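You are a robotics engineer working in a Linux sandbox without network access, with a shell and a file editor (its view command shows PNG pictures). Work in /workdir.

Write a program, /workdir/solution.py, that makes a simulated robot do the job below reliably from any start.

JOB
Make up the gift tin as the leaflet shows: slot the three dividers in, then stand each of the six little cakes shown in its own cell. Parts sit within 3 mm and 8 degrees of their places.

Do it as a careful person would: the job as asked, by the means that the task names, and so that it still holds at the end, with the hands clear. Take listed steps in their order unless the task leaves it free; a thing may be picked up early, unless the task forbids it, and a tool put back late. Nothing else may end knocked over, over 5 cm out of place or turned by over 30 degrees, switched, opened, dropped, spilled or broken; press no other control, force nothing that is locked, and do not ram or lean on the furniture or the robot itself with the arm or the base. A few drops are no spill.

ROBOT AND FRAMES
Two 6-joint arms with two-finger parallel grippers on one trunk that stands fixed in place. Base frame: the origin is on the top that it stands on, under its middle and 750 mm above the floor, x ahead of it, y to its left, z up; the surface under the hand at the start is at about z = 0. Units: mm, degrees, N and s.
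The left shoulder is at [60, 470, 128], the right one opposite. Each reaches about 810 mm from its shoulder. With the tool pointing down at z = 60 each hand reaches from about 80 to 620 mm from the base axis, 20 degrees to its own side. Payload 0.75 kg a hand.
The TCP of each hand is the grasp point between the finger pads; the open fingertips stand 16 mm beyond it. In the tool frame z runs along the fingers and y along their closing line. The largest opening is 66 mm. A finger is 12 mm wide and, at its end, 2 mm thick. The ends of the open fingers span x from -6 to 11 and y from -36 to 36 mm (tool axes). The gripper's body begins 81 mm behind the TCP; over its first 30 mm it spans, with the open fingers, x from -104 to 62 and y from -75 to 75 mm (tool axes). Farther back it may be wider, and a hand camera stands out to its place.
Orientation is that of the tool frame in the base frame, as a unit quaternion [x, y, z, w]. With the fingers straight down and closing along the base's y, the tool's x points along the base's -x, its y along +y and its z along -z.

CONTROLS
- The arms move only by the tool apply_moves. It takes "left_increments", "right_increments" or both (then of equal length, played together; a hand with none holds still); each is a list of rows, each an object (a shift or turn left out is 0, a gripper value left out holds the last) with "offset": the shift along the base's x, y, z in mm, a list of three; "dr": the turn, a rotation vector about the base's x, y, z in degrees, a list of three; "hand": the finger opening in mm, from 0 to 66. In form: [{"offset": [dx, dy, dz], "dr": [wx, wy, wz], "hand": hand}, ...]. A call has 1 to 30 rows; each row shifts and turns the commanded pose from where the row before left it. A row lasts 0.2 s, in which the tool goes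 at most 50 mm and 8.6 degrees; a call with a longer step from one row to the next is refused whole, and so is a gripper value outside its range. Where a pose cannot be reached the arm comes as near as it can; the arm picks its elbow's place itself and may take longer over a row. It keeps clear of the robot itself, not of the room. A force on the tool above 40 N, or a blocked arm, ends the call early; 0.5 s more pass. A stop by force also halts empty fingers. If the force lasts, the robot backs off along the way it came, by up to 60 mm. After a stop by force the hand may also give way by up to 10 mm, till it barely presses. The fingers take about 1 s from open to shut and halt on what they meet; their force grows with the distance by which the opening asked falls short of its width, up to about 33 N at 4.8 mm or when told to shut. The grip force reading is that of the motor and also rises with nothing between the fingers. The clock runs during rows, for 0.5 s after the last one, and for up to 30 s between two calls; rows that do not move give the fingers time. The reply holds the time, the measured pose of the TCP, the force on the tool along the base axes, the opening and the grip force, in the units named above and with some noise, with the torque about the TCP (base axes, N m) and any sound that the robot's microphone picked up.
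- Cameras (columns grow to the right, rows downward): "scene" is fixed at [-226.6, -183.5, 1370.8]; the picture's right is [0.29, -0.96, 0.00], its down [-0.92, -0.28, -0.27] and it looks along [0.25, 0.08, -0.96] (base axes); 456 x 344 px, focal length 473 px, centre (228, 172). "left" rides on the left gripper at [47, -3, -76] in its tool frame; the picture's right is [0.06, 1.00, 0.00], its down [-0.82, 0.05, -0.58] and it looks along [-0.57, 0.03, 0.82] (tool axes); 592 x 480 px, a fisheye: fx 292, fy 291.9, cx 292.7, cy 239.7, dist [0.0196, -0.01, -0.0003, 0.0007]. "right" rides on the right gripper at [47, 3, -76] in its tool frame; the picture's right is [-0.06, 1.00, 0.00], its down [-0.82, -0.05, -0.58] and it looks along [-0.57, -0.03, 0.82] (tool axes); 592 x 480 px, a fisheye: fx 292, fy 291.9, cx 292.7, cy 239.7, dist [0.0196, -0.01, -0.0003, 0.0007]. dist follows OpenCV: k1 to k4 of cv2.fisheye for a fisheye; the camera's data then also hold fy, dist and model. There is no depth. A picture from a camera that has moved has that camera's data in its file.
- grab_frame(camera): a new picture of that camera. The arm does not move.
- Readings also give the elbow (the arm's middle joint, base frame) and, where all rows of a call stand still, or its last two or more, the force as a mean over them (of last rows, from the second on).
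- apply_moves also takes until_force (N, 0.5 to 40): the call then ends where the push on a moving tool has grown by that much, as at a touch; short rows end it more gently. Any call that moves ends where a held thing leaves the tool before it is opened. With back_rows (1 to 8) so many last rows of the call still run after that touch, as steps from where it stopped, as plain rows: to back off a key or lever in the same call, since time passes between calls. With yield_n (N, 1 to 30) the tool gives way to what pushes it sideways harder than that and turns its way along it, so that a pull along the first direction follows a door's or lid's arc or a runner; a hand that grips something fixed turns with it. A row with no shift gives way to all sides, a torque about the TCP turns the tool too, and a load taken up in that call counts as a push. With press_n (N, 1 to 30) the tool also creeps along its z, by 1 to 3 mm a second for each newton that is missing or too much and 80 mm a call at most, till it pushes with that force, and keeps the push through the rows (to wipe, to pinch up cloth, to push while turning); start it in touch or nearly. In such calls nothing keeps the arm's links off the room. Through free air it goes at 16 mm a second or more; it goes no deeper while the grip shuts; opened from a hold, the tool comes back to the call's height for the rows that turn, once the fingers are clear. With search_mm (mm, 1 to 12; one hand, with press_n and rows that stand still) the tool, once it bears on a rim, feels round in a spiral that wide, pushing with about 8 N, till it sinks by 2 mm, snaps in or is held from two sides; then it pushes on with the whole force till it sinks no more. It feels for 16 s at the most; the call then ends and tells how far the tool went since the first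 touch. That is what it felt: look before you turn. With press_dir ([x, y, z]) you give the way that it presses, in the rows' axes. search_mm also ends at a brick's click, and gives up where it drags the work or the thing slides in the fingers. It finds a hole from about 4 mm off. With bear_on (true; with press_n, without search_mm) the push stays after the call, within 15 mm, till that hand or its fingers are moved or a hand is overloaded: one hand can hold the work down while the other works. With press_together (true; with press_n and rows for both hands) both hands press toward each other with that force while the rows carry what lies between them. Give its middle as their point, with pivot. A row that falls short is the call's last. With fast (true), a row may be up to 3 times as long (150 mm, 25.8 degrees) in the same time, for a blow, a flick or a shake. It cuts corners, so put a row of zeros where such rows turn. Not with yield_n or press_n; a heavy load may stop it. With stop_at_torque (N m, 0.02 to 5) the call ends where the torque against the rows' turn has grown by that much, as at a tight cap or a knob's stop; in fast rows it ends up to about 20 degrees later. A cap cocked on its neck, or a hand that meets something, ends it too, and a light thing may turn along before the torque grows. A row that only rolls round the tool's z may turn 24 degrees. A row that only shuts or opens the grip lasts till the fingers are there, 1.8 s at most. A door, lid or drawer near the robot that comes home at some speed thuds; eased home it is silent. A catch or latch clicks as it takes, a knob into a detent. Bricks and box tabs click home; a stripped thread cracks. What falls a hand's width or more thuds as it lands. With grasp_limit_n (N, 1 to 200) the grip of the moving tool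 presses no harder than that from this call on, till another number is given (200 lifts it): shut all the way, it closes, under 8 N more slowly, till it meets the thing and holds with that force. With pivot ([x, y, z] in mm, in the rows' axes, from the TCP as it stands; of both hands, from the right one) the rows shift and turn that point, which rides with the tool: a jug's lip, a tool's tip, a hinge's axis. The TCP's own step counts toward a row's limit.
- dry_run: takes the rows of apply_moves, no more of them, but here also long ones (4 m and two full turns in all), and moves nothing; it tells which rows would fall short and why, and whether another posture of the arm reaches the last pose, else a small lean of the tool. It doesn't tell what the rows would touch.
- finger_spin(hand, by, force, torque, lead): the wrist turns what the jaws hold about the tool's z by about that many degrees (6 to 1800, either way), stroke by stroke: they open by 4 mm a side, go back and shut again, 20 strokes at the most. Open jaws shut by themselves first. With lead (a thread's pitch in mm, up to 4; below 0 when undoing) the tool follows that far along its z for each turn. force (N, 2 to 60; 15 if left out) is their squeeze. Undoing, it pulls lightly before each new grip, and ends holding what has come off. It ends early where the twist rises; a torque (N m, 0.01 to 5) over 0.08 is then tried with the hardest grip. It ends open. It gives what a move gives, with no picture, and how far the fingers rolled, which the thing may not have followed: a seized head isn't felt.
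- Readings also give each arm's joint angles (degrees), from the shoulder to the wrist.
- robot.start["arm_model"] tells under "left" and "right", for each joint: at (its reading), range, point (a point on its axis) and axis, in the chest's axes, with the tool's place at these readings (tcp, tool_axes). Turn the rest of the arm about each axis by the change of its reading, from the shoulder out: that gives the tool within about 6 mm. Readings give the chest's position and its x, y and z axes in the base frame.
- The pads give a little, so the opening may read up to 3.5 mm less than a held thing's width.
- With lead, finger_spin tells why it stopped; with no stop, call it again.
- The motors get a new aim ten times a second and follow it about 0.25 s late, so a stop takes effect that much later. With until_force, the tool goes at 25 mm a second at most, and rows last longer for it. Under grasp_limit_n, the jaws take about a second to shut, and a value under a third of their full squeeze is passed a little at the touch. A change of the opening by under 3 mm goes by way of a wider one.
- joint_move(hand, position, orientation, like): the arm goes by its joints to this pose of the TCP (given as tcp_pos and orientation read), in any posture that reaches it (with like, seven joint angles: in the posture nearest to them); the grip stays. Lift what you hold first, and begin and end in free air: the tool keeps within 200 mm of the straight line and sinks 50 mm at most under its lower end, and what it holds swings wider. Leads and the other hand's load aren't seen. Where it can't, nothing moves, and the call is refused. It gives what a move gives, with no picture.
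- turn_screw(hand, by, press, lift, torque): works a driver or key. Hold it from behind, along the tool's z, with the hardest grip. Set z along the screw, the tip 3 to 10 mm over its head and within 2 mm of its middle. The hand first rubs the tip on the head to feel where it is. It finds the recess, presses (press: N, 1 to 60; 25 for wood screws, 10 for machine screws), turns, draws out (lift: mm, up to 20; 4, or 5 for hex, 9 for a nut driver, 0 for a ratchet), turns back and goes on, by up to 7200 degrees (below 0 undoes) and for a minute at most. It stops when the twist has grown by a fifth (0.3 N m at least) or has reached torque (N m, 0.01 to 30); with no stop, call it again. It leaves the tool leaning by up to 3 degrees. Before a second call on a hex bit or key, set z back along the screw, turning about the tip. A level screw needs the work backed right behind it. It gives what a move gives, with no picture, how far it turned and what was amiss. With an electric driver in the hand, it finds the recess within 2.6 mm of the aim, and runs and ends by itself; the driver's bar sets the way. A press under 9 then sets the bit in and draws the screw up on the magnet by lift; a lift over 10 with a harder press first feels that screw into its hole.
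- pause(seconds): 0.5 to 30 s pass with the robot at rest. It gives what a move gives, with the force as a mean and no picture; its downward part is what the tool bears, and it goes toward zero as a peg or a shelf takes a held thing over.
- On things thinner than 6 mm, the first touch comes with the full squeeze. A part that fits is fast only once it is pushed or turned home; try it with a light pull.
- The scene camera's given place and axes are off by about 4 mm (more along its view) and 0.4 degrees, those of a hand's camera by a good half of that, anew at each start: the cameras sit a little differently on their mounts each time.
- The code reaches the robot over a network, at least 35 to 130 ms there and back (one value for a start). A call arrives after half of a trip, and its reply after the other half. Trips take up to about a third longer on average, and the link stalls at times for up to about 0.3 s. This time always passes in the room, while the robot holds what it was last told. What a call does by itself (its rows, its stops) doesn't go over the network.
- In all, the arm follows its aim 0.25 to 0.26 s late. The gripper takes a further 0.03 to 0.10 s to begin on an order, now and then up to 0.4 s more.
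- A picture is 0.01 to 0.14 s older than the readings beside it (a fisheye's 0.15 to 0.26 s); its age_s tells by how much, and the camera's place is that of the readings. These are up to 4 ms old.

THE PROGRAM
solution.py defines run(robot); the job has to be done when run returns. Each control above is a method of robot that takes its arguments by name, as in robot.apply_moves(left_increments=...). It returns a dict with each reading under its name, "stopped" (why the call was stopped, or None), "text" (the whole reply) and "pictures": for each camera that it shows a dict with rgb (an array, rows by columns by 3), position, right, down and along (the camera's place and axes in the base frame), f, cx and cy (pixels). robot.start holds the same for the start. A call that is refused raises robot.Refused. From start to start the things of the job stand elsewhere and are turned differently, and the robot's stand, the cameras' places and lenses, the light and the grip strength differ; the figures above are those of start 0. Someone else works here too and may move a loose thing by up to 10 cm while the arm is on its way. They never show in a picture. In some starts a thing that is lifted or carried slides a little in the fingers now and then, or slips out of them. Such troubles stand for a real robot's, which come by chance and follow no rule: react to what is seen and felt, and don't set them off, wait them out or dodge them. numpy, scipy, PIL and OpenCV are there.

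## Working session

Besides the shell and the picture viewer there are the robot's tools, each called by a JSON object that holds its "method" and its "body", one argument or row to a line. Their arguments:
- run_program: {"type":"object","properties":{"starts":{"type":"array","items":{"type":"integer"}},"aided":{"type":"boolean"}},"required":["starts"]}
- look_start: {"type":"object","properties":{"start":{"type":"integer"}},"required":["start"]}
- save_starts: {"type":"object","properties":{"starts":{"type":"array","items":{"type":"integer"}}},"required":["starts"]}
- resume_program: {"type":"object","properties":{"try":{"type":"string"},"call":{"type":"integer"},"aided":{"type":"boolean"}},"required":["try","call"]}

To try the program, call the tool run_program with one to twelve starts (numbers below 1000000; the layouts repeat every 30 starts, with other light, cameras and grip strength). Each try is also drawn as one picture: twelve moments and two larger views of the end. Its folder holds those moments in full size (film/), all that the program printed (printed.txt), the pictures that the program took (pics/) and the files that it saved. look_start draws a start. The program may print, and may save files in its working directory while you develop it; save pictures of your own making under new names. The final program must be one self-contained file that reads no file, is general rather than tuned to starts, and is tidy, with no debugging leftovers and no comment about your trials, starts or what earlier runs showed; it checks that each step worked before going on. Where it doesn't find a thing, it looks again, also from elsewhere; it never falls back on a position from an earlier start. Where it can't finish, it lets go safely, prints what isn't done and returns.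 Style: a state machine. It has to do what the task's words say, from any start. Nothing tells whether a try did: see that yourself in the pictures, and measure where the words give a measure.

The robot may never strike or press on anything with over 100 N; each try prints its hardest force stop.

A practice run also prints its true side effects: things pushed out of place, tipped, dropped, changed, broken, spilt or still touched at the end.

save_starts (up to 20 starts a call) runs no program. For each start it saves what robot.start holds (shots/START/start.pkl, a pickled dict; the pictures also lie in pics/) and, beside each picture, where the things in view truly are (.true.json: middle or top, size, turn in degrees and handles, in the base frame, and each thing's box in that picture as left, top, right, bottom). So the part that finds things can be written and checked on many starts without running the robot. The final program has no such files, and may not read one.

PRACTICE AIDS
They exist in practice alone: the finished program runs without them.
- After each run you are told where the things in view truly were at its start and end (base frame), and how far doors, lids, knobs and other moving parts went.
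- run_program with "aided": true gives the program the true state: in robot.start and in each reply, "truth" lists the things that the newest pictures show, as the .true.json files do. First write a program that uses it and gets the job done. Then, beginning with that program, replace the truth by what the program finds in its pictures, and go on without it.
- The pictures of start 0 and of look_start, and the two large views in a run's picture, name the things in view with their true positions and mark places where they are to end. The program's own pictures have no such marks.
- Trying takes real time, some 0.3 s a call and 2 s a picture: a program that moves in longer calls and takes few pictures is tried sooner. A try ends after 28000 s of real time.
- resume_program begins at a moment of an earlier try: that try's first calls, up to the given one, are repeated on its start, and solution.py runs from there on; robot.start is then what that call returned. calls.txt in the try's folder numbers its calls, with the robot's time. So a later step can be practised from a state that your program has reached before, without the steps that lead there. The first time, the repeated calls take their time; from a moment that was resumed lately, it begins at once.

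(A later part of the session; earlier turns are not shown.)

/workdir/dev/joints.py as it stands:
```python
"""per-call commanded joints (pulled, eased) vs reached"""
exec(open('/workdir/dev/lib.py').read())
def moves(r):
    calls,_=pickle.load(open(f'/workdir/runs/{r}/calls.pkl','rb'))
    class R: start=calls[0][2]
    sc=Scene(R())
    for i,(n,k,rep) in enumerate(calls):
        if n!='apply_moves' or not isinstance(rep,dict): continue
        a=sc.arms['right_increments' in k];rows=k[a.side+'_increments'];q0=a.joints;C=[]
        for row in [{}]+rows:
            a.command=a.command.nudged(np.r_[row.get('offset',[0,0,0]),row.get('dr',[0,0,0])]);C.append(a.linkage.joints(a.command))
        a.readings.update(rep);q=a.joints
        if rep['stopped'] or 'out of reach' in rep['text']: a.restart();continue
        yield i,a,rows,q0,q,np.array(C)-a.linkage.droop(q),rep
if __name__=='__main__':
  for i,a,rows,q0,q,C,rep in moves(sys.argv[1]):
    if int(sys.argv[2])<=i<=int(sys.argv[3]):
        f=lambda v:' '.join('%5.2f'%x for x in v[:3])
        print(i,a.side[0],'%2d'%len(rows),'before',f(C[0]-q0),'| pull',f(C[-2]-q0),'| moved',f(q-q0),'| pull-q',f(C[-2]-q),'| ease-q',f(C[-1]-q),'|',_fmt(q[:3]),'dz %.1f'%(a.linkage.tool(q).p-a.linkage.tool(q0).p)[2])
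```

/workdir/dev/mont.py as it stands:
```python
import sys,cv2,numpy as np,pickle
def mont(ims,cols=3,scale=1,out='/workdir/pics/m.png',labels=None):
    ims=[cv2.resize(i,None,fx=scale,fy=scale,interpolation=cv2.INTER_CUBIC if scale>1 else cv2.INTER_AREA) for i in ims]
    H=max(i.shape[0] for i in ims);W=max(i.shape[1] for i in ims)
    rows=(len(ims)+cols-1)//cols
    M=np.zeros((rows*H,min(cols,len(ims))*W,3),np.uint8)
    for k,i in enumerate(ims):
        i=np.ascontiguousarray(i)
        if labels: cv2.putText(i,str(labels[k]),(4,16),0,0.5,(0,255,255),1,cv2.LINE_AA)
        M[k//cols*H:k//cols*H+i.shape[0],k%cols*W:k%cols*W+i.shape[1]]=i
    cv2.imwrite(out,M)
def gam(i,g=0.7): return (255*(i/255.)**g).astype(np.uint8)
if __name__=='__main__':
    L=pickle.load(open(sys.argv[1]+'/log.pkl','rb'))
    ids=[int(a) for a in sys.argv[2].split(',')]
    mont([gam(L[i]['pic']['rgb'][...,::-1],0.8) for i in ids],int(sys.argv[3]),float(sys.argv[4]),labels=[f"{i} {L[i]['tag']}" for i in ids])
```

```bash
cd /workdir && cat src/20_vision.py; cat dev/lib.py; ls runs
```

```text
# ---------------------------------------------------------------- pictures

BOARD_RGB = np.array([120.0, 155.0, 175.0])  # pictures are balanced so that the board has this colour


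def chroma(rgb):
    """Log red/green, log blue/green and brightness."""
    rgb = rgb + 4
    return np.log(rgb[..., 0] / rgb[..., 1]), np.log(rgb[..., 2] / rgb[..., 1]), rgb.max(-1)


def is_board(rgb):
    r, b, v = chroma(rgb)
    return ramp(r, -0.08, -0.15) * ramp(r, -0.45, -0.38) * ramp(b, 0.02, 0.06) * ramp(v, 45, 65)


def is_wood(rgb):
    r, b, v = chroma(rgb)
    return ramp(r, 0.04, 0.1) * ramp(b, -0.15, -0.25) * ramp(b, -0.75, -0.6) * ramp(v, 50, 80)


def is_tin(rgb):
    r, b, v = chroma(rgb)
    return ramp(r, 0, -0.08) * ramp(b, 0.08, 0.03) * ramp(b, -0.5, -0.4) * ramp(v, 135, 115)


def is_lining(rgb):
    r, b, v = chroma(rgb)
    return (ramp(r, -0.2, -0.13) * ramp(r, 0.12, 0.06) * ramp(b, -0.3, -0.22) * ramp(b, 0.04, -0.02)
            * ramp(v, 40, 60))


def is_gold(rgb):
    r, b, v = chroma(rgb)
    return (ramp(r, -0.2, -0.12) * ramp(r, 0.2, 0.14) * ramp(b, -0.17, -0.25) * ramp(b, -0.75, -0.65)
            * ramp(v, 25, 40))


def is_card(rgb):
    """The dividers' gold, where it cannot be taken for wood."""
    r, b, _ = chroma(rgb)
    return is_gold(rgb) * ramp(b + 2 * r, -0.17, -0.23)


def is_paper(rgb):
    r, b, v = chroma(rgb)
    return (ramp(r, -0.16, -0.11) * ramp(r, 0.06, 0.02) * ramp(b, -0.2, -0.13) * ramp(b, 0.09, 0.05)
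            * ramp(v, 80, 110))


def is_cup(rgb):
    r, b, v = chroma(rgb)
    return np.maximum(ramp(v, 60, 45), ramp(v, 130, 100) * ramp(r + b, -0.12, -0.07) * ramp(r, -0.02, 0.04))


def brighter(inside, outside):
    return ramp(outside.sum(-1) / (inside.sum(-1) + 10), 1.15, 1.4)


def greener(inside, outside):
    return ramp(sum(chroma(outside)[:2]) - sum(chroma(inside)[:2]), 0.04, 0.1)


def board_top_edge(inside, outside):
    return is_board(inside) * is_wood(outside)


def board_foot_edge(inside, outside):
    r, b, _ = chroma(inside)
    return ramp(r, 0.05, -0.05) * ramp(b, -0.25, -0.1) * is_wood(outside)


def tin_outer_edge(inside, outside):
    return is_tin(inside) * is_board(outside) * np.maximum(brighter(inside, outside), greener(inside, outside))


def tin_inner_edge(inside, outside):
    return is_tin(inside) * is_lining(outside) * np.maximum(brighter(inside, outside), greener(inside, outside))


def gold_edge(inside, outside):
    (r, b, _), (outer_r, outer_b, _) = chroma(inside), chroma(outside)
    golden = ramp(r, -0.24, -0.17) * ramp(r, 0.2, 0.14) * ramp(b + 2 * r, -0.1, -0.18) * ramp(b, -0.04, -0.12)
    stands_out = np.maximum(is_wood(outside), brighter(outside, inside)) * (1 - is_card(outside))
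    return np.maximum(golden * ramp(r - b - outer_r + outer_b, 0.1, 0.18), is_card(inside) * stands_out)


def paper_edge(inside, outside):
    return is_paper(inside) * is_wood(outside)


def stand_edge(inside, outside):
    (r, b, _), (outer_r, outer_b, _) = chroma(inside), chroma(outside)
    return ramp(r, -0.16, -0.11) * ramp(r - b, 0.12, 0.06) * ramp(outer_r - outer_b, 0.08, 0.14)


def finger_edge(inside, outside):
    return ramp(inside.max(-1), 130, 100) * brighter(inside, outside)


def disc(size):
    return cv2.getStructuringElement(cv2.MORPH_ELLIPSE, (size, size))


def balance(colours, gain):
    """Gains that give the board its known colour. A camera keeps its tint, but not its exposure."""
    if gain is None:
        r, b, v = chroma(colours)
        blueness = np.where((v > 95) & (r < -0.03) & (b > -0.06) & (r + b < 0.04), b - r, -1)
        board = blueness >= np.sort(blueness)[-300] - 0.05
        return BOARD_RGB / np.median(colours[board], 0)
    board = is_board(colours * gain) > 0.5
    return gain * BOARD_RGB[1] / np.percentile(colours[board, 1] * gain[1], 60) if board.sum() > 1000 else gain


def camera_pose(picture):
    axes = np.array([picture["right"], picture["down"], picture["along"]], float).T
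    return Pose(picture["position"], Rotation.from_matrix(axes).as_matrix())


class View:
    """A colour-balanced picture with its camera."""

    def __init__(self, picture, gain=None):
        self.focal = np.array([picture["f"], picture.get("fy", picture["f"])])
        self.centre = np.array([picture["cx"], picture["cy"]])
        self.fisheye = picture.get("dist")
        self.camera = camera_pose(picture)
        rgb = np.asarray(picture["rgb"], np.float32)
        self.gain = balance(cv2.blur(rgb, (5, 5))[::2, ::2].reshape(-1, 3), gain)
        self.rgb = rgb * self.gain.astype(np.float32)
        self.smooth = cv2.GaussianBlur(self.rgb, (0, 0), 0.8)
        self.usable = np.zeros(rgb.shape[:2], np.uint8)
        self.usable[3:-3, 3:-3] = 1
        self.screens = []  # the other arm, where it was when the picture was taken

    def distort(self, angle):
        return 1 + np.polyval(np.r_[self.fisheye[::-1], 0], angle ** 2)

    def pixels(self, points):
        """Where points given in the camera's own frame appear."""
        if self.fisheye is None:
            return points[..., :2] / np.maximum(points[..., 2:], 1) * self.focal + self.centre
        radius = np.linalg.norm(points[..., :2], axis=-1, keepdims=True) + 1e-9
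        angle = np.arctan2(radius, points[..., 2:])
        return points[..., :2] * (angle * self.distort(angle) / radius) * self.focal + self.centre

    def project(self, points):
        return self.pixels(self.camera.to_local(points))

    def rays(self, pixels):
        flat = (np.asarray(pixels, float) - self.centre) / self.focal
        depth = np.ones_like(flat[..., :1])
        if self.fisheye is not None:
            angle = seen = np.linalg.norm(flat, axis=-1, keepdims=True)
            for _ in range(4):
                angle = seen / self.distort(angle)
            flat, depth = unit(flat) * np.sin(angle), np.cos(angle)
        return unit(np.concatenate([flat, depth], -1)) @ self.camera.R.T

    def at_height(self, pixels, height):
        rays = self.rays(pixels)
        return self.camera.p + rays * (height - self.camera.p[2]) / np.minimum(rays[..., 2:], -1e-3)

    def sample(self, pixels, image=None):
        image = self.rgb if image is None else image
        grid = np.clip(pixels, -50, 5000).astype(np.float32).reshape(len(pixels), -1, 2)
        return cv2.remap(image, grid, None, cv2.INTER_LINEAR).reshape(pixels.shape[:-1] + image.shape[2:])

    def shows(self, pixels):
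        return self.sample(pixels, self.usable) > 0

    def sees(self, points, screens):
        return self.shows(self.project(points)) & ~hidden(self.screens + screens, self.camera.p, points)

    def sighting(self, outline, place, screens=()):
        """Of a thing whose pose in the world is place(x)."""
        return Sighting(self, outline, lambda x: self.camera.inverse() @ place(x), screens)

    def find_pattern(self, patches, middle, reach, yaws, step=4.0):
        """The level pose near middle at which patches (evidence, centre, half) hold most evidence."""
        extent = reach + max(np.abs(centre).max() + max(half) for _, centre, half in patches)
        ticks = np.arange(-extent, extent + step, step)
        flat = lattice(ticks, ticks, [0])[:, :, 0]
        allowed = np.linalg.norm(flat, axis=-1) < reach
        found = []
        for yaw in yaws:
            frame = Pose(middle, turn(Z * yaw))
            pixels = self.project(frame.to_world(flat))
            score = 0
            for evidence, centre, half in patches:
                mean = ndimage.uniform_filter(self.sample(pixels, evidence * self.usable), np.array(half) // step * 2 + 1)
                score = score + np.roll(mean, np.round(np.divide(centre, -step)).astype(int), (0, 1))[allowed]
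            found.append((score.max(), Pose(frame.to_world(flat[allowed][score.argmax()]) * (1, 1, 0), frame.R)))
        return max(found, key=first)

    def find_edges(self, pixels, normals, reach, test, gap):
        """Offset along each normal to the likeliest edge that passes test, and the trust in it."""
        steps = np.arange(-reach - gap - 2, reach + gap + 3)
        along = normals[:, None, None, ::-1] * (-1, 1) * np.array([-1.5, 0, 1.5])[:, None]
        lines = pixels[:, None] + normals[:, None] * steps[:, None]
        profile = ndimage.gaussian_filter1d(self.sample(lines[:, :, None] + along).mean(2), 0.7, axis=1)
        at = np.arange(gap + 2, len(steps) - gap - 2)
        inside, outside = profile[:, at - gap], profile[:, at + gap]
        change, gradient = unit(outside - inside), np.gradient(profile, axis=1)
        before, slope, after = ((gradient[:, at + k] * change).sum(2) for k in (-1, 0, 1))
        trust = test(inside, outside) * (slope >= before) * (slope > after) * ramp(slope, 2, 7)
        trust = trust * self.shows(lines[:, at])
        score = trust * np.sqrt(np.abs(slope)) * np.exp(-(steps[at] / reach) ** 2)
        best = np.arange(len(pixels)), score.argmax(1)
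        fraction = 0.5 * (before - after)[best] / np.minimum((before - 2 * slope + after)[best], -1e-6)
        return steps[at][best[1]] + np.clip(fraction, -0.5, 0.5), trust[best]


class Edge(namedtuple("Edge", "points along outward test gap", defaults=(3,))):
    """Points on a thing's outline, with the colour test for its two sides."""

    def where(self, keep):
        return self._replace(points=self.points[keep], along=self.along[keep], outward=self.outward[keep])


def straight_edges(lines, test, spacing, **options):
    """An Edge through all the given (start, end, outward) lines."""
    parts = []
    for start, end, outward in lines:
        way = np.subtract(end, start)
        count = max(2, int(np.linalg.norm(way) / spacing))
        parts.append([np.linspace(start, end, count), np.tile(unit(way), (count, 1)), np.tile(outward, (count, 1))])
    return Edge(*(np.vstack(column) for column in zip(*parts)), test, **options)


# outline(eye) lists a thing's edges as seen from eye, place(x) is its pose in the camera's frame
# for parameters x, and screens are the solids that may hide it.
Sighting = namedtuple("Sighting", "view outline place screens", defaults=((),))


class Match(namedtuple("Match", "x information pull stiffness found sought")):
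    """Fitted parameters, what the pictures told of them, and the edge points found and sought in each."""

    def about(self, block):
        """Information and pull on some of the parameters, allowing for the doubt in the others."""
        rest = np.setdiff1d(np.arange(len(self.x)), block)
        share = np.linalg.solve((self.information + self.stiffness)[rest][:, rest], self.information[rest][:, block]).T
        return (self.information[block] - share @ self.information[rest])[:, block], self.pull[block] - share @ self.pull[rest]

    @property
    def share(self):
        return self.found.sum() / max(self.sought.sum(), 10)


def match_edges(sightings, prior, reaches):
    """Fit parameters, believed to be zero with covariance prior, to edges sought ever more narrowly."""
    x = np.zeros(len(prior))
    stiffness = np.linalg.inv(prior)

    def misses(guess):
        return [((sighting.view.pixels(sighting.place(guess).to_world(seen[:, :3])) - seen[:, 3:5]) * seen[:, 5:7]).sum(1)
                for sighting, seen in zip(sightings, measured)]

    for reach in reaches:
        measured = [measure_edges(sighting, x, reach) for sighting in sightings]
        noise = max(0.5, reach / 6)
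        trust = np.concatenate([seen[:, 7] for seen in measured])
        for _ in range(3):
            miss = np.concatenate(misses(x))
            slopes = np.array([np.concatenate(misses(x + 1e-3 * step)) - miss for step in np.eye(len(x))]) / 1e-3
            weighted = slopes * trust / (6 * (noise ** 2 + miss ** 2))
            information = weighted @ slopes.T
            pull = information @ x - weighted @ miss
            x = np.linalg.solve(information + stiffness, pull)
    found = [((seen[:, 7] > 0.3) & (np.abs(miss) < 1.3)).sum() for seen, miss in zip(measured, misses(x))]
    return Match(x, information, pull, stiffness, np.array(found), np.array([len(seen) for seen in measured]))


def measure_edges(sighting, x, reach):
    """One row for each edge point in view: the point, where it was found, the normal there and the trust."""
    view, pose = sighting.view, sighting.place(x)
    rows = [np.zeros((0, 8))]
    for edge in sighting.outline(pose.inverse().p):
        if len(edge.points):
            points = pose.to_world(edge.points)
            edge = edge.where(view.shows(view.pixels(points))
                              & ~hidden([*view.screens, *sighting.screens], view.camera.p, view.camera.to_world(points)))
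        if len(edge.points):
            pixels, ahead, out = (view.pixels(pose.to_world(edge.points + 0.1 * step))
                                  for step in (0, edge.along, edge.outward))
            normals = unit(ahead - pixels)[:, ::-1] * (-1, 1)
            normals *= np.sign(((out - pixels) * normals).sum(1, keepdims=True))
            offset, trust = view.find_edges(pixels, normals, reach, edge.test, edge.gap)
            rows.append(np.c_[edge.points, pixels + normals * offset[:, None], normals, trust])
    return np.vstack(rows)


def spread(*sigmas):
    return np.diag(np.square(np.array(sigmas, float)))


import glob,pickle,sys,json,time
sys.path.insert(0,'/workdir/dev')
from mont import mont,gam
for _f in sorted(glob.glob('/workdir/src/[1-9]*.py'))+['/workdir/src/dev_head.py']:
    exec(compile(open(_f).read(),_f,'exec'))
def shot(n): return pickle.load(open(f'/workdir/shots/{n}/start.pkl','rb'))
def shot_truth(n):
    T={}
    for f in glob.glob(f'/workdir/shots/{n}/pics/*.true.json'):
        d=json.load(open(f))
        for t in (d if isinstance(d,list) else d['things']):
            if 'size' in t: T[t['name']+(str(round(t['centre'][1])) if 'short' in t['name'] else '')]=t
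    return T
def bgr(v,g=0.8): return gam(np.clip(v.rgb[...,::-1],0,255),g).copy()
def draw(im,px,col=(0,0,255),s=1,r=0):
    for p in np.asarray(px).reshape(-1,2):
        cv2.circle(im,tuple(np.round(((p+.5)*s-.5)*16).astype(int).tolist()),int(16*max(r,.6)),col,-1,cv2.LINE_AA,4)
def poly(im,px,col=(0,0,255),s=1,closed=True):
    cv2.polylines(im,[np.round(((np.asarray(px).reshape(-1,2)+.5)*s-.5)*16).astype(np.int32)],closed,col,1,cv2.LINE_AA,4)
def up(im,s): return cv2.resize(im,None,fx=s,fy=s,interpolation=cv2.INTER_CUBIC)
def load_run(name):
    run=glob.glob('/workdir/runs/'+name)[0]
    calls,views=pickle.load(open(run+'/calls.pkl','rb'))
    files=[f for f in sorted(glob.glob(run+'/pics/*.png'),key=lambda f:int(f.split('/')[-1].split('_')[0])) if not f.split('/')[-1].startswith('000')]
    grabs=[(i,c) for i,c in enumerate(calls) if c[0]=='grab_frame']
    V={}
    for k,((i,c),f) in enumerate(zip(grabs,files),1):
        cam=c[1]['camera']
        assert f.endswith(cam+'.png'),(f,cam)
        if k in views: V[k]=(f,c,i,cam,views[k])
    class L(dict):
        def __missing__(s,k):
            f,c,i,cam,(p,R,us,gain)=V[k]
            pic=dict(c[2]['pictures'][cam]);pic['rgb']=cv2.imread(f)[...,::-1];pic['index']=None
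            v=View(pic,gain);v.gain=gain;v.rgb=(pic['rgb']*gain).astype(np.float32);v.smooth=cv2.GaussianBlur(v.rgb,(0,0),.8);v.camera=Pose(p,R);v.index=k;v.side=cam;v.call=i;v.truth=c[2].get('truth')
            v.usable=np.unpackbits(us)[:v.usable.size].reshape(v.usable.shape)
            s[k]=v;return v
    return calls,L()
class _FakeRobot:
    def __init__(s): s.start=shot(0)
def scene_at(name,V,k):
    """Scene as known right after picture k."""
    sn=pickle.load(open(glob.glob('/workdir/runs/'+name)[0]+'/snaps.pkl','rb'))[k]
    P=lambda p:p and Pose(*p)
    sc=Scene(_FakeRobot())
    sc.board,sc.tin,sc.leaflet,sc.stand=[P(sn[a]) for a in('board','tin','leaflet','stand')]
    for part,(p,pl) in zip(sc.dividers+sc.cakes,sn['parts']): part.pose,part.placed=P(p),pl
    V[k].screens=[Solid(P(p),h,r) for p,h,r in sn['screens']]
    sc.tool,sc.grip,sc.opening,sc.held=P(sn['tool']),P(sn['grip']),sn['opening'],sn['held']
    sc.by={p.name:p for p in sc.dividers+sc.cakes}
    return sc
def tagged(name,tag):
    import re
    for l in open(glob.glob('/workdir/runs/'+name)[0]+'/trace.txt'):
        m=re.match(r'\[\d+ p(\d+)\] +(?:%s) (\w+ \w+)'%tag,l)
        if m: yield int(m[1]),m[2]
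def cake_crop(v,pose,shape=None,mm=28,px=160,g=.8):
    c=v.project(pose.p).astype(int);d=math.dist(v.camera.p,pose.p);h=int(mm*292/d);s=px/h
    im=up(cv2.copyMakeBorder(bgr(v,g),200,200,200,200,cv2.BORDER_CONSTANT)[c[1]-h+200:c[1]+h+200,c[0]-h+200:c[0]+h+200],s)
    for P in ((shape,CUP) if shape is not None else ()):
        poly(im,cv2.convexHull((v.project(pose.to_world(P))-c+h).astype(np.float32)),s=s)
    return im
def truth_upto(calls,i):
    T={}
    for c in calls[:i+1]:
        if isinstance(c[2],dict):
            for t in c[2].get('truth') or []:
                if 'size' in t: T[t['name']]=t
    return T
def replay(name):
    """Re-run all looks of a run with the present code; yields (scene, arms, views, calls, call index)."""
    run=glob.glob('/workdir/runs/'+name)[0]
    calls,_=pickle.load(open(run+'/calls.pkl','rb'));S=pickle.load(open(run+'/snaps.pkl','rb'))
    files=[f for f in sorted(glob.glob(run+'/pics/*.png'),key=lambda f:int(f.split('/')[-1].split('_')[0])) if not f.split('/')[-1].startswith('000')]
    grabs=[i for i,c in enumerate(calls) if c[0]=='grab_frame']
    class R:
        start=calls[0][2];k=0
        def grab_frame(s,camera):
            r=calls[grabs[s.k]][2];pic=dict(r['pictures'][camera]);pic['rgb']=cv2.imread(files[s.k])[...,::-1];s.k+=1;pic['index']=s.k
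            return dict(pictures={camera:pic})
    rob=R();sc=Scene(rob);P=lambda p:p and Pose(*p);sc.by={p.name:p for p in sc.dividers+sc.cakes}
    side=lambda k:calls[grabs[k-1]][1]['camera']
    while rob.k<len(grabs):
        k=rob.k+1;i=grabs[k-1]
        last=[c for c in calls[:i] if c[0]!='grab_frame' and isinstance(c[2],dict)][-1]
        sc.arms[0].readings.update(last[2])
        if side(k)=='scene':
            v=sc.overview()
            if not sc.board: sc.find_board(v);sc.find_tin(v)
            continue
        arm=sc.arms[side(k)=='right']
        if k not in S:
            if k<=2: arm.find_mount(arm.photograph());continue
            rob.k+=1;continue
        arms=[arm]+[sc.other(arm)]*(k<len(grabs) and grabs[k]==i+1 and side(k+1)==sc.other(arm).side)
        sn=S[k];sc.leaflet,sc.stand=P(sn['leaflet']),P(sn['stand'])
        for part,(p,pl) in zip(sc.dividers+sc.cakes,sn['parts']): part.pose,part.placed=P(p),pl
        views=sc.look(*arms)
        if arm.gain is None: arm.gain=views[0].gain
        sc.grip=P(sn['grip']);sc.old_tin=P(sn['tin'])
        _DEV['views'].clear()
        yield sc,arms,views,calls,i
def state_at(name,call):
    """Scene and arms as they were after that call (calibration replayed)."""
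    calls,_=pickle.load(open(glob.glob('/workdir/runs/'+name)[0]+'/calls.pkl','rb'))
    last=max(i for i,c in enumerate(calls[:call+1]) if c[0]=='grab_frame')
    for sc,arms,views,calls,i in replay(name):
        if i+len(arms)-1>=last: break
    sc.arms[0].readings.update([c for c in calls[:call+1] if c[0]!='grab_frame' and isinstance(c[2],dict)][-1][2])
    for c,cell in zip(('pink fondant','chocolate truffle','green macaron','lemon fondant','raspberry dome','coconut ball'),CELLS): sc.by[c].place=cell
    return sc
def why_room(arm,q,opening,solids):
    t=arm.pose_at(q);P=dict(tips=t.to_world(finger_skin(opening)),hand=t.to_world(HAND_SKIN),fore=arm.forearm(q).to_world(FOREARM_SKIN))
    if arm.held: P['load']=t.to_world(arm.grip.to_local(arm.held.points))
    d,k,s=min(((s.distance(p).min()-dict(hand=4,fore=15).get(k,0),k,s) for k,p in P.items() for s in solids),key=first)
    return '%.0f %s %s %s'%(d,k,_fmt(s.pose.p),tuple(np.round(s.half).astype(int).tolist()))
002_start1
004_start2
005_start2
005_start21
005_start54
006_start21
007_start21
008_start21
008_start5
009_start21
010_start0
010_start11
010_start14
010_start22
010_start3
010_start4
011_start2
012_start1
012_start2
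012_start5
012_start6
013_start1
013_start2
013_start5
013_start6
014_start1
014_start12
014_start13
014_start2
015_start12
016_start0
016_start2
016_start4
016_start7
017_start2
018_start2
019_start2
020_start0
020_start12
020_start2
021_start12
021_start4
022_start0
022_start2
022_start3
022_start4
022_start8
022_start9
023_start0
024_start0
024_start14
024_start2
024_start20
024_start3
024_start4
025_start0
026_start0
027_start1
027_start10
027_start11
027_start12
027_start13
027_start14
027_start3
027_start5
027_start6
027_start7
027_start8
027_start9
028_start1
028_start12
028_start13
028_start3
028_start6
028_start7
028_start8
028_start9
```

```bash
cd /workdir && python dev/joints.py 028_start12 36 95; grep -n "stage\|DIPPED\|ALIGN\|TROUBLE" runs/028_start12/trace.txt | head -40
```

```text
36 l  4 before  0.38 -0.04 -0.11 | pull  0.72  0.72  0.39 | moved  0.32 -0.01  0.74 | pull-q  0.40  0.73 -0.35 | ease-q  0.13  0.00 -0.72 | [66.1 21.2 91.8] dz -3.5
37 l  4 before  0.13  0.01 -0.72 | pull -0.15  0.76 -1.16 | moved -0.07  0.03 -0.67 | pull-q -0.07  0.73 -0.49 | ease-q  0.17  0.00 -0.17 | [66.0 21.3 91.1] dz 3.0
39 l  4 before  0.17  0.00 -0.17 | pull -0.37 -1.01  0.70 | moved -0.30 -0.03  0.26 | pull-q -0.07 -0.98  0.44 | ease-q  0.19 -0.24  0.15 | [65.7 21.2 91.4] dz -1.0
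40 l  4 before  0.19 -0.25  0.15 | pull  0.20 -1.10  0.59 | moved  0.02 -0.11  0.39 | pull-q  0.18 -0.99  0.20 | ease-q  0.18 -0.21 -0.13 | [65.7 21.1 91.8] dz -1.0
42 l  9 before  0.18 -0.22 -0.14 | pull  0.18  2.78  3.39 | moved -0.01  2.20  3.35 | pull-q  0.19  0.57  0.03 | ease-q  0.19 -0.24 -0.32 | [65.7 23.3 95.1] dz -32.7
43 l  2 before  0.19 -0.24 -0.32 | pull  0.19 -0.24 -0.32 | moved  0.04  0.02 -0.07 | pull-q  0.15 -0.26 -0.25 | ease-q  0.15 -0.26 -0.25 | [65.7 23.3 95.1] dz 0.2
44 l  9 before  0.15 -0.26 -0.23 | pull  0.19 -4.42 -4.06 | moved -0.03 -3.55 -3.51 | pull-q  0.22 -0.87 -0.55 | ease-q  0.22 -0.07 -0.20 | [65.7 19.8 91.6] dz 43.8
45 l 16 before  0.22  0.23 -0.17 | pull -0.27 27.26 -47.05 | moved -0.19 26.39 -46.35 | pull-q -0.07  0.88 -0.70 | ease-q  0.18  0.09 -0.35 | [65.5 46.2 45.2] dz 4.6
46 r 16 before -0.04 -0.15  0.27 | pull 79.15 10.34 10.29 | moved 78.25 10.49  9.82 | pull-q  0.90 -0.15  0.47 | ease-q  0.58 -0.75  0.01 | [86.3 -13.6 133.2] dz -20.0
49 l  5 before  0.16  0.16 -0.50 | pull  0.70  4.13 -4.85 | moved  0.56  3.42 -4.11 | pull-q  0.14  0.70 -0.75 | ease-q -0.11 -0.09 -0.40 | [66.1 49.5 41.2] dz -12.1
50 l  4 before -0.11 -0.09 -0.40 | pull -0.53 -1.00 -0.79 | moved -0.37 -0.30  0.63 | pull-q -0.16 -0.70 -1.41 | ease-q  0.07  0.09 -1.06 | [65.7 49.2 41.9] dz -0.3
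51 l  4 before  0.07  0.10 -1.06 | pull  0.33  0.92 -1.80 | moved  0.25  0.25 -1.97 | pull-q  0.07  0.67  0.17 | ease-q -0.16 -0.19  0.44 | [66.0 49.5 39.9] dz 7.8
52 l  4 before -0.16 -0.19  0.44 | pull -0.46 -0.98  1.01 | moved -0.26 -0.02  0.00 | pull-q -0.20 -0.96  1.01 | ease-q  0.03 -0.07  0.73 | [65.7 49.5 39.9] dz 0.2
53 l  4 before  0.03 -0.07  0.73 | pull  0.27 -0.85  1.32 | moved  0.01 -0.02  1.51 | pull-q  0.26 -0.83 -0.19 | ease-q  0.03  0.01 -0.51 | [65.7 49.4 41.4] dz -7.7
54 l  4 before  0.03  0.01 -0.51 | pull  0.30 -0.91 -0.89 | moved  0.07 -0.05 -0.84 | pull-q  0.23 -0.85 -0.05 | ease-q -0.01  0.01  0.26 | [65.8 49.4 40.6] dz 4.9
55 l  4 before -0.01  0.01  0.26 | pull  0.00  0.04  0.65 | moved  0.01  0.06 -0.18 | pull-q -0.01 -0.02  0.84 | ease-q -0.01 -0.02  0.54 | [65.8 49.5 40.4] dz 0.3
56 l  4 before -0.01 -0.02  0.54 | pull -0.01 -0.93  1.01 | moved  0.02  0.15 -0.79 | pull-q -0.03 -1.08  1.80 | ease-q -0.03 -0.24  1.53 | [65.8 49.6 39.6] dz 2.7
59 l  4 before -0.03 -0.24  1.52 | pull -0.34 -0.38  1.50 | moved -0.02  0.21 -0.05 | pull-q -0.32 -0.60  1.55 | ease-q -0.08 -0.60  1.27 | [65.8 49.8 39.5] dz -1.8
60 l  4 before -0.08 -0.60  1.27 | pull -0.40 -1.47  1.63 | moved -0.02 -0.04  0.45 | pull-q -0.39 -1.43  1.19 | ease-q -0.14 -0.70  0.91 | [65.8 49.8 40.0] dz -2.0
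61 l  4 before -0.14 -0.70  0.91 | pull -0.42 -1.41  1.27 | moved -0.21 -0.03  0.26 | pull-q -0.22 -1.39  1.01 | ease-q  0.04 -0.67  0.73 | [65.6 49.8 40.3] dz -1.1
62 l  4 before  0.04 -0.67  0.73 | pull  0.32 -1.39  1.04 | moved  0.01 -0.02 -0.17 | pull-q  0.31 -1.36  1.21 | ease-q  0.06 -0.65  0.92 | [65.6 49.7 40.1] dz 1.1
63 l  4 before  0.06 -0.65  0.92 | pull  0.36 -1.29  1.32 | moved  0.10  0.02  1.10 | pull-q  0.26 -1.31  0.22 | ease-q -0.00 -0.61 -0.05 | [65.7 49.7 41.2] dz -5.9
64 l  4 before -0.00 -0.61 -0.05 | pull  0.02 -1.41 -0.41 | moved -0.01 -0.13 -0.46 | pull-q  0.03 -1.28  0.05 | ease-q  0.03 -0.58  0.33 | [65.7 49.6 40.7] dz 3.7
67 l  4 before  0.03 -0.58  0.33 | pull  0.02 -1.45  0.36 | moved  0.01 -0.02 -0.54 | pull-q  0.01 -1.43  0.90 | ease-q  0.01 -0.72  0.90 | [65.7 49.6 40.2] dz 3.0
68 l  4 before  0.01 -0.73  0.90 | pull  0.01 -1.39  1.26 | moved  0.00 -0.50  1.08 | pull-q  0.01 -0.89  0.18 | ease-q  0.01 -0.19 -0.09 | [65.7 49.1 41.3] dz -0.7
69 l  4 before  0.01 -0.19 -0.09 | pull  0.01  0.57 -0.44 | moved  0.01  0.21 -0.89 | pull-q  0.01  0.36  0.46 | ease-q  0.01 -0.33  0.73 | [65.7 49.3 40.4] dz 2.6
70 l  4 before  0.01 -0.33  0.73 | pull  0.01  0.49  1.08 | moved  0.01  0.50 -0.52 | pull-q -0.01 -0.01  1.60 | ease-q -0.01 -0.73  1.32 | [65.7 49.8 39.8] dz -2.1
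73 l  4 before -0.01 -0.73  1.33 | pull  0.33 -1.36  1.90 | moved  0.17  0.02  1.00 | pull-q  0.17 -1.39  0.90 | ease-q -0.10 -0.65  0.62 | [65.9 49.8 40.9] dz -5.5
74 l  4 before -0.10 -0.65  0.62 | pull -0.40 -1.51  0.87 | moved -0.08 -0.19  0.33 | pull-q -0.32 -1.31  0.55 | ease-q -0.06 -0.56  0.27 | [65.8 49.6 41.2] dz 0.2
75 l  4 before -0.06 -0.56  0.27 | pull -0.08 -1.38 -0.04 | moved -0.01 -0.22  0.02 | pull-q -0.07 -1.16 -0.07 | ease-q -0.07 -0.40  0.21 | [65.8 49.4 41.2] dz 2.1
76 l  4 before -0.07 -0.40  0.21 | pull -0.07  0.37 -0.13 | moved -0.00 -0.04 -0.64 | pull-q -0.07  0.40  0.51 | ease-q -0.07 -0.36  0.80 | [65.8 49.4 40.6] dz 3.7
77 l  4 before -0.07 -0.35  0.80 | pull -0.07  0.54  1.11 | moved -0.01  0.44 -0.98 | pull-q -0.06  0.09  2.08 | ease-q -0.06 -0.69  1.79 | [65.8 49.8 39.6] dz 0.7
78 l  4 before -0.06 -0.70  1.79 | pull -0.06 -1.37  2.28 | moved -0.02 -0.00  0.87 | pull-q -0.04 -1.37  1.40 | ease-q -0.04 -0.56  1.12 | [65.8 49.8 40.5] dz -4.5
81 l  8 before -0.04 -0.56  1.12 | pull -0.03 -1.39  3.08 | moved  0.04  0.04  1.55 | pull-q -0.07 -1.42  1.53 | ease-q -0.07 -0.61  1.25 | [65.8 49.8 42.0] dz -8.5
82 l  4 before -0.07 -0.61  1.25 | pull  0.28  0.92 -0.40 | moved -0.01  0.92 -1.02 | pull-q  0.29 -0.01  0.62 | ease-q  0.02 -0.82  0.90 | [65.8 50.8 41.0] dz -3.8
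83 l  7 before  0.02 -0.83  0.90 | pull -0.53 -4.26  7.97 | moved -0.29 -2.70  7.57 | pull-q -0.24 -1.56  0.40 | ease-q  0.03 -0.76  0.11 | [65.5 48.1 48.6] dz -12.8
86 l  7 before  0.03 -0.77  0.12 | pull -0.01 -1.95 -4.03 | moved  0.03 -0.68 -4.17 | pull-q -0.04 -1.27  0.14 | ease-q -0.04 -0.48  0.43 | [65.5 47.4 44.4] dz 28.4
87 l  4 before -0.04 -0.48  0.43 | pull  0.34 -1.81  0.19 | moved  0.06 -0.45 -0.42 | pull-q  0.28 -1.36  0.62 | ease-q  0.01 -0.56  0.91 | [65.6 46.9 44.0] dz 6.6
88 r  4 before  0.62 -0.41  0.15 | pull  1.75 -1.72 -0.57 | moved  0.65 -1.11 -0.09 | pull-q  1.10 -0.61 -0.48 | ease-q  0.77 -0.01 -0.02 | [86.9 -15.0 133.0] dz 7.4
91 l  4 before  0.01 -0.55  0.91 | pull  0.63  2.00 -1.02 | moved  0.49  1.66 -1.68 | pull-q  0.14  0.34  0.66 | ease-q -0.13 -0.46  0.95 | [66.1 48.6 42.3] dz -7.5
92 l  4 before -0.13 -0.46  0.95 | pull -0.51 -0.41  1.32 | moved -0.31 -0.05  0.12 | pull-q -0.20 -0.35  1.20 | ease-q  0.07 -0.35  0.91 | [65.8 48.5 42.4] dz -0.1
93 l  4 before  0.07 -0.35  0.91 | pull  0.38  0.44  1.16 | moved  0.03  0.07  0.70 | pull-q  0.35  0.37  0.46 | ease-q  0.08 -0.43  0.18 | [65.8 48.6 43.1] dz -4.3
94 l  4 before  0.08 -0.43  0.18 | pull  0.40 -0.47 -0.18 | moved  0.02  0.01 -0.50 | pull-q  0.38 -0.48  0.32 | ease-q  0.11 -0.48  0.60 | [65.8 48.6 42.6] dz 2.5
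126:[58 p19] ALIGN 5.40 [1.3 0.8 6.4 0.5 -0.3 0.2]
132:[66 p21] ALIGN 1.80 [0.0 -1.2 -1.5 -0.3 0.1 -0.1]
138:[72 p23] ALIGN 2.36 [-0.7 0.0 2.6 -0.2 0.3 -0.1]
144:[80 p25] ALIGN 0.85 [0.7 -0.1 -0.6 -0.2 0.0 0.0]
145:[81 p25]  stage -1.50 24 7 [0.6 0.7 -0.1 0.2 0.1 -0.0]
146:[82 p25]  stage 0.70 24 7 [-0.2 0.4 -4.2 -0.2 0.3 0.0]
147:[83 p25]  stage 0.70 15 0 [-2.2 -1.2 -6.5 -0.4 0.6 -0.0]
155:[85 p27] DIPPED 5.45 [-0.9 -0.5 8.5 -0.5 0.4 -0.0]
156:[85 p27] TROUBLE the long divider caught on the tin
172:[96 p31] ALIGN 1.59 [0.9 0.9 0.5 0.0 -0.1 -0.2]
178:[102 p33] ALIGN 1.18 [-0.2 0.4 -1.3 0.1 0.1 0.0]
179:[103 p33]  stage -1.50 24 7 [0.2 0.0 1.3 -0.1 -0.1 0.2]
180:[104 p33]  stage 0.70 24 7 [0.5 -0.5 2.7 0.0 -0.3 0.1]
181:[105 p33]  stage 1.54 15 0 [-0.4 0.0 -1.0 0.0 0.0 -0.1]
187:[107 p35] DIPPED 0.94 [-0.7 -0.2 14.3 -0.1 0.0 -0.2]
188:[108 p35]  stage 0 -2 0 [-0.0 0.3 3.2 0.2 -0.3 0.1]
260:[143 p44] ALIGN 1.42 [0.1 0.1 1.5 -0.1 -0.4 0.1]
266:[149 p46] ALIGN 1.45 [0.1 0.5 -1.8 -0.2 0.0 0.0]
267:[150 p46]  stage -1.50 24 7 [0.4 0.9 -2.4 0.2 -0.0 -0.2]
268:[151 p46]  stage 0.70 24 7 [0.1 0.2 -3.0 0.3 0.3 -0.1]
269:[152 p46]  stage 0.89 15 0 [-0.3 0.4 1.4 -0.1 -0.1 -0.2]
276:[154 p48] DIPPED 1.63 [0.5 0.5 16.9 -0.1 -0.1 -0.1]
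277:[155 p48]  stage 0 -2 0 [0.9 -0.8 3.9 -0.4 -0.2 -0.1]
328:[187 p55] ALIGN 0.97 [0.2 -0.6 0.7 0.0 0.2 -0.2]
329:[188 p55]  stage -1.50 24 7 [0.7 0.7 -0.4 0.1 -0.1 0.2]
330:[189 p55]  stage 0.70 24 7 [-1.2 -0.2 -0.4 -0.2 -0.2 0.1]
331:[190 p55]  stage 0.70 24 7 [-0.6 1.2 -0.1 0.1 -0.0 0.2]
332:[191 p55]  stage 0.70 24 7 [-1.8 0.0 -0.4 -0.2 0.2 -0.1]
333:[192 p55]  stage 0.70 24 7 [-0.6 1.2 -0.4 0.1 -0.1 -0.1]
334:[193 p55]  stage 0.70 15 0 [-1.0 0.2 1.0 0.1 0.0 0.1]
340:[195 p57] DIPPED 1.23 [-0.2 0.2 16.3 -0.1 0.3 0.0]
341:[196 p57]  stage 0 -2 0 [0.5 1.0 3.1 0.1 0.1 0.1]
419:[227 p66] ALIGN 1.37 [-0.4 1.2 -0.5 -0.0 -0.0 0.1]
425:[233 p68] ALIGN 1.36 [-0.1 -1.0 1.1 -0.1 0.0 0.0]
426:[234 p68]  stage -1.50 24 7 [-0.9 0.1 4.2 0.4 0.2 0.3]
427:[235 p68]  stage 0.70 24 7 [-1.0 -2.2 0.9 -0.1 -0.3 0.3]
428:[236 p68]  stage 0.70 24 7 [-0.3 0.0 -0.4 0.0 -0.2 0.2]
429:[237 p68]  stage 0.70 15 0 [0.5 -0.3 4.4 0.2 0.1 0.0]
437:[239 p70] DIPPED 4.24 [1.1 -0.1 19.9 0.2 0.5 0.1]
438:[240 p70]  stage 0 -2 0 [0.8 0.9 3.5 0.1 0.2 -0.1]
```

```bash
cd /workdir && cat src/exp4.py; cat > solution.py <<'EOF'
import numpy as np
def run(robot):
    def show(tag, r):
        print(tag, r['time_s'], r['left_joint angles'], r['left_tcp_pos'], r['left_force'])
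    show('start', robot.start)
    for k in range(8):
        show('pause', robot.pause(seconds=0.5))
    for dz in (3, -3, 3, -3):
        show('move %d' % dz, robot.apply_moves(left_increments=[{"offset": [0, 0, dz]}]))
        for k in range(4):
            show('  pause', robot.pause(seconds=0.5))
EOF
sed -n 50,60p runs/028_start12/calls.txt | cut -c1-200
```

```text
import re
def _exp(robot):
    scene=Scene(robot);rng=np.random.default_rng(int(robot.start['left_tcp_pos'][1]));out=[]
    for a in scene.arms: a.line(a.home,40)
    arm=scene.arms[1]
    for n in range(450):
        q0=arm.joints;cmd=arm.command
        while 1:
            a=rng.uniform(-150,10);d=turn(Z*a)[:,0];z=rng.uniform(20,160);yaw=rng.uniform(0,360);lean=rng.uniform(-50,30)
            far=pointing_down(d*40+unit(d-Y)*170+Z*z,yaw,lean);near=pointing_down(d*40+Z*z,yaw,lean)
            qs=[arm.linkage.joints(Pose(p,far.R)) for p in np.linspace(far.p,near.p,23)]
            pre=list(np.linspace(q0,qs[0],9)[1:-1])
            if min(map(arm.linkage.margin,qs))>0 and np.abs(np.diff(qs,axis=0)).max()<20 and min(Planner.room(arm,q,66,STAND) for q in pre+qs[:1])>40: break
        path=np.array(pre+qs);rows=[]
        for p in path:
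            t=arm.linkage.tool(p);s=t.step_from(cmd);cmd=t;rows.append({'offset':s[:3].tolist(),'dr':s[3:].tolist()})
        try: r=robot._r.dry_run(**{arm.side+'_increments':rows})
        except robot.Refused: continue
        out.append((arm.side,path,r['text']))
    _pickle.dump(out,open('dry.pkl','wb'))
    # what is the command after a shortfall
    def show(tag):
        q=arm.joints;trace(tag,arm.reading,arm.command,arm.linkage.joints(arm.command)-arm.linkage.droop(q)-q,arm.lag.state[:6])
    def tour():
        for p in ((150,-250,200),(300,-300,150),(250,-450,250),(150,-250,200)):
            arm.line(pointing_down(p,90),30);show('tour')
    tour()
    try: arm.line(pointing_down((-20,-60,200),90),10)
    except Trouble as e: trace('T',e)
    show('short');arm.readings.update(robot.pause(seconds=2));show('pause');tour();tour()
def run(robot): _dev_run(robot,_exp)
50 113.0 s apply_moves
51 114.4 s apply_moves
52 115.8 s apply_moves
53 117.2 s apply_moves
54 118.5 s apply_moves
55 119.9 s apply_moves
56 121.3 s apply_moves
57 121.4 s grab_frame
58 121.5 s grab_frame
59 123.3 s apply_moves
60 124.6 s apply_moves
```

{"method": "resume_program", "body": {
  "try": "028_start12",
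  "call": 55
}}

```text
start 12: the program ran to its end; ended at 148 s after 28 calls; force stops 0; side effects: divider long is still touched; picture: runs/029_start12/film.png
truly, at the start (base frame, mm): long divider middle [290.0, 70.0, 21.0], turned -180.0 degrees; short divider middle [290.0, 120.0, 21.0], turned -180.0 degrees; short divider middle [290.0, 170.0, 21.0], turned -180.0 degrees; pink fondant cake middle [218.0, -372.0, 24.0], turned 108.0 degrees; chocolate truffle middle [105.0, -237.0, 17.0], turned -12.0 degrees; green macaron middle [261.0, -290.0, 23.0], turned 102.0 degrees; lemon fondant cake middle [331.0, -309.0, 24.0], turned 71.0 degrees; raspberry dome middle [166.0, -189.0, 24.0], turned -156.0 degrees; coconut ball middle [290.0, -372.0, 25.0], turned 99.0 degrees; apricot dome middle [362.0, -240.0, 24.0], turned 72.0 degrees; purple macaron middle [218.0, -240.0, 23.0], turned 90.0 degrees; gift tin middle [290.0, -95.0, 22.0], turned -90.0 degrees; door lever middle [726.0, 711.0, 271.0], turned to -0.0 degrees (shut 0.0, open 40.0); blue pastry board middle [290.0, -95.0, 9.0], turned -90.0 degrees; gift tin leaflet middle [569.0, -149.0, 133.0], turned -91.0 degrees
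truly, at the end (base frame, mm): long divider middle [290.0, -96.0, 61.0], turned 90.0 degrees; short divider middle [290.0, 120.0, 21.0], turned 180.0 degrees; short divider middle [290.0, 170.0, 21.0], turned 180.0 degrees; pink fondant cake middle [218.0, -372.0, 24.0], turned 108.0 degrees; green macaron middle [261.0, -290.0, 23.0], turned 102.0 degrees; lemon fondant cake middle [331.0, -309.0, 24.0], turned 71.0 degrees; coconut ball middle [290.0, -372.0, 25.0], turned 99.0 degrees; gift tin middle [290.0, -95.0, 22.0], turned -90.0 degrees; blue pastry board middle [290.0, -95.0, 9.0], turned -90.0 degrees; purple macaron middle [218.0, -240.0, 23.0], turned 90.0 degrees; apricot dome middle [362.0, -240.0, 24.0], turned 72.0 degrees; gift tin leaflet middle [569.0, -149.0, 133.0], turned -91.0 degrees
truly, parts that move: door lever turns from 0 (shut) to 40 (open) degrees: -0 at the start, -0 to -0 on the way, -0 at the end
, 91.1, -22.1] [287.2, -45.7, 79.2] [-4.0, 8.4, 0.4]
pause 123.1 [65.8, 49.5, 0.0, 40.3, 1.1, 91.1, -22.1] [287.2, -45.8, 79.2] [-3.2, 8.2, -1.1]
pause 124.1 [65.8, 49.5, 0.0, 40.3, 1.1, 91.1, -22.1] [287.2, -45.8, 79.2] [-3.1, 7.7, -0.4]
pause 125.2 [65.8, 49.5, 0.0, 40.3, 1.1, 91.1, -22.1] [287.1, -45.9, 79.1] [-2.1, 8.1, -0.3]
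pause 126.2 [65.8, 49.5, 0.0, 40.3, 1.1, 91.1, -22.1] [287.1, -45.9, 79.1] [-3.0, 6.8, 0.2]
pause 127.3 [65.9, 49.5, 0.0, 40.3, 1.1, 91.1, -22.1] [287.1, -46.0, 79.1] [-2.2, 5.6, 0.0]
pause 128.4 [65.9, 49.5, 0.0, 40.3, 1.1, 91.1, -22.1] [287.1, -46.0, 79.0] [-2.1, 6.0, -0.3]
move 3 129.1 [65.9, 49.5, 0.0, 39.7, 1.1, 91.7, -22.1] [287.0, -46.1, 82.4] [-7.1, 16.0, -2.8]
  pause 130.2 [65.9, 49.5, 0.0, 39.5, 1.1, 91.8, -22.1] [287.1, -46.2, 83.0] [-7.1, 17.0, -2.6]
  pause 131.2 [65.9, 49.5, 0.0, 39.5, 1.1, 91.8, -22.1] [287.1, -46.3, 83.0] [-6.3, 15.4, -1.6]
  pause 132.3 [65.9, 49.5, 0.0, 39.5, 1.1, 91.8, -22.1] [287.1, -46.4, 83.0] [-5.9, 15.2, -1.9]
  pause 133.3 [65.9, 49.5, 0.0, 39.4, 1.1, 91.8, -22.1] [287.1, -46.5, 83.0] [-5.8, 13.5, -1.0]
move -3 134.1 [65.9, 49.6, 0.0, 39.8, 1.1, 91.2, -22.1] [287.4, -47.3, 80.8] [2.6, -4.9, 2.2]
  pause 135.2 [65.9, 49.6, 0.0, 39.8, 1.1, 91.2, -22.1] [287.3, -47.2, 80.5] [2.2, -3.4, 3.7]
  pause 136.2 [65.9, 49.6, 0.0, 39.8, 1.1, 91.2, -22.1] [287.3, -47.2, 80.3] [1.9, -4.7, 1.5]
  pause 137.3 [65.9, 49.6, 0.0, 39.9, 1.1, 91.2, -22.1] [287.3, -47.1, 80.2] [0.8, -3.1, 1.5]
  pause 138.3 [65.9, 49.6, 0.0, 39.9, 1.1, 91.2, -22.1] [287.3, -47.1, 80.0] [2.3, -2.9, 2.7]
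move 3 139.1 [65.9, 49.6, 0.0, 39.9, 1.1, 91.4, -22.1] [287.1, -46.5, 79.8] [-1.0, 1.3, -1.2]
  pause 140.2 [65.9, 49.6, 0.0, 39.9, 1.1, 91.4, -22.1] [287.1, -46.5, 79.8] [-1.0, 1.8, -1.1]
  pause 141.2 [65.9, 49.6, 0.0, 39.9, 1.1, 91.4, -22.1] [287.0, -46.5, 79.8] [0.5, 1.0, -1.1]
  pause 142.3 [65.9, 49.6, 0.0, 39.9, 1.1, 91.4, -22.1] [287.0, -46.5, 79.8] [-0.5, 1.9, -0.5]
  pause 143.3 [65.9, 49.6, 0.0, 39.9, 1.1, 91.4, -22.1] [287.0, -46.5, 79.8] [-0.5, 1.3, 0.1]
move -3 144.1 [65.9, 49.6, 0.0, 39.9, 1.1, 91.1, -22.1] [287.3, -47.4, 79.8] [2.6, -6.2, 3.2]
  pause 145.1 [65.9, 49.6, 0.0, 39.9, 1.1, 91.1, -22.1] [287.3, -47.3, 79.6] [2.6, -5.6, 3.3]
  pause 146.2 [65.9, 49.7, 0.0, 40.0, 1.1, 91.0, -22.1] [287.5, -47.0, 79.1] [2.4, -6.9, 2.2]
  pause 147.2 [65.9, 49.7, 0.0, 40.0, 1.1, 91.0, -22.1] [287.5, -46.9, 78.9] [3.0, -5.4, 2.0]
  pause 148.3 [65.9, 49.7, 0.0, 40.1, 1.1, 91.0, -22.1] [287.4, -46.9, 78.8] [2.3, -5.0, 3.4]
```

```bash
cd /workdir && cat > solution.py <<'EOF'
import numpy as np
def run(robot):
    out=open('t.txt','w')
    def show(tag, r):
        print(tag, r['left_joint angles'][:2], r['left_joint angles'][3:], r['left_tcp_pos'], r['left_force'],file=out)
    show('start', robot.start)
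    S={"offset":[0,0,0]}
    for k in range(8):
        show('still', robot.apply_moves(left_increments=[S]*3))
    for k in range(8):
        show('tiny ', robot.apply_moves(left_increments=[{"offset":[0,0,0.01*(-1)**k]},S,S]))
    for k in range(8):
        show('0.2  ', robot.apply_moves(left_increments=[{"offset":[0,0,0.2*(-1)**k]},S,S]))
    for k in range(8):
        show('1    ', robot.apply_moves(left_increments=[{"offset":[0,0,1*(-1)**k]},S,S]))
    for k in range(8):
        show('3    ', robot.apply_moves(left_increments=[{"offset":[0,0,3*(-1)**k]},S,S]))
    for k in range(8):
        show('10x.3', robot.apply_moves(left_increments=[{"offset":[0,0,.3*(-1)**k]}]*10+[S,S]))
    for k in range(8):
        show('dr   ', robot.apply_moves(left_increments=[{"dr":[0,0,.05*(-1)**k]}]+[S,S]))
    for k in range(8):
        show('20   ', robot.apply_moves(left_increments=[{"offset":[0,0,20*(-1)**k]},S,S]))
    out.close()
EOF
```

```text
(no output)
```

{"method": "resume_program", "body": {
  "try": "028_start12",
  "call": 55
}}

```text
start 12: the program ran to its end; ended at 209 s after 64 calls; force stops 0; side effects: divider long is still touched; picture: runs/030_start12/film.png
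truly, at the start (base frame, mm): long divider middle [290.0, 70.0, 21.0], turned -180.0 degrees; short divider middle [290.0, 120.0, 21.0], turned -180.0 degrees; short divider middle [290.0, 170.0, 21.0], turned -180.0 degrees; pink fondant cake middle [218.0, -372.0, 24.0], turned 108.0 degrees; chocolate truffle middle [105.0, -237.0, 17.0], turned -12.0 degrees; green macaron middle [261.0, -290.0, 23.0], turned 102.0 degrees; lemon fondant cake middle [331.0, -309.0, 24.0], turned 71.0 degrees; raspberry dome middle [166.0, -189.0, 24.0], turned -156.0 degrees; coconut ball middle [290.0, -372.0, 25.0], turned 99.0 degrees; apricot dome middle [362.0, -240.0, 24.0], turned 72.0 degrees; purple macaron middle [218.0, -240.0, 23.0], turned 90.0 degrees; gift tin middle [290.0, -95.0, 22.0], turned -90.0 degrees; door lever middle [726.0, 711.0, 271.0], turned to -0.0 degrees (shut 0.0, open 40.0); blue pastry board middle [290.0, -95.0, 9.0], turned -90.0 degrees; gift tin leaflet middle [569.0, -149.0, 133.0], turned -91.0 degrees
truly, at the end (base frame, mm): long divider middle [289.0, -93.0, 49.0], turned 90.0 degrees; short divider middle [290.0, 120.0, 21.0], turned 180.0 degrees; short divider middle [290.0, 170.0, 21.0], turned 180.0 degrees; pink fondant cake middle [218.0, -372.0, 24.0], turned 108.0 degrees; green macaron middle [261.0, -290.0, 23.0], turned 102.0 degrees; lemon fondant cake middle [331.0, -309.0, 24.0], turned 71.0 degrees; coconut ball middle [290.0, -372.0, 25.0], turned 99.0 degrees; gift tin middle [290.0, -95.0, 22.0], turned -90.0 degrees; blue pastry board middle [290.0, -95.0, 9.0], turned -90.0 degrees; purple macaron middle [218.0, -240.0, 23.0], turned 90.0 degrees; apricot dome middle [362.0, -240.0, 24.0], turned 72.0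 degrees; gift tin leaflet middle [569.0, -149.0, 133.0], turned -91.0 degrees
truly, parts that move: door lever turns from 0 (shut) to 40 (open) degrees: -0 at the start, -0 to -0 on the way, -0 at the end
```

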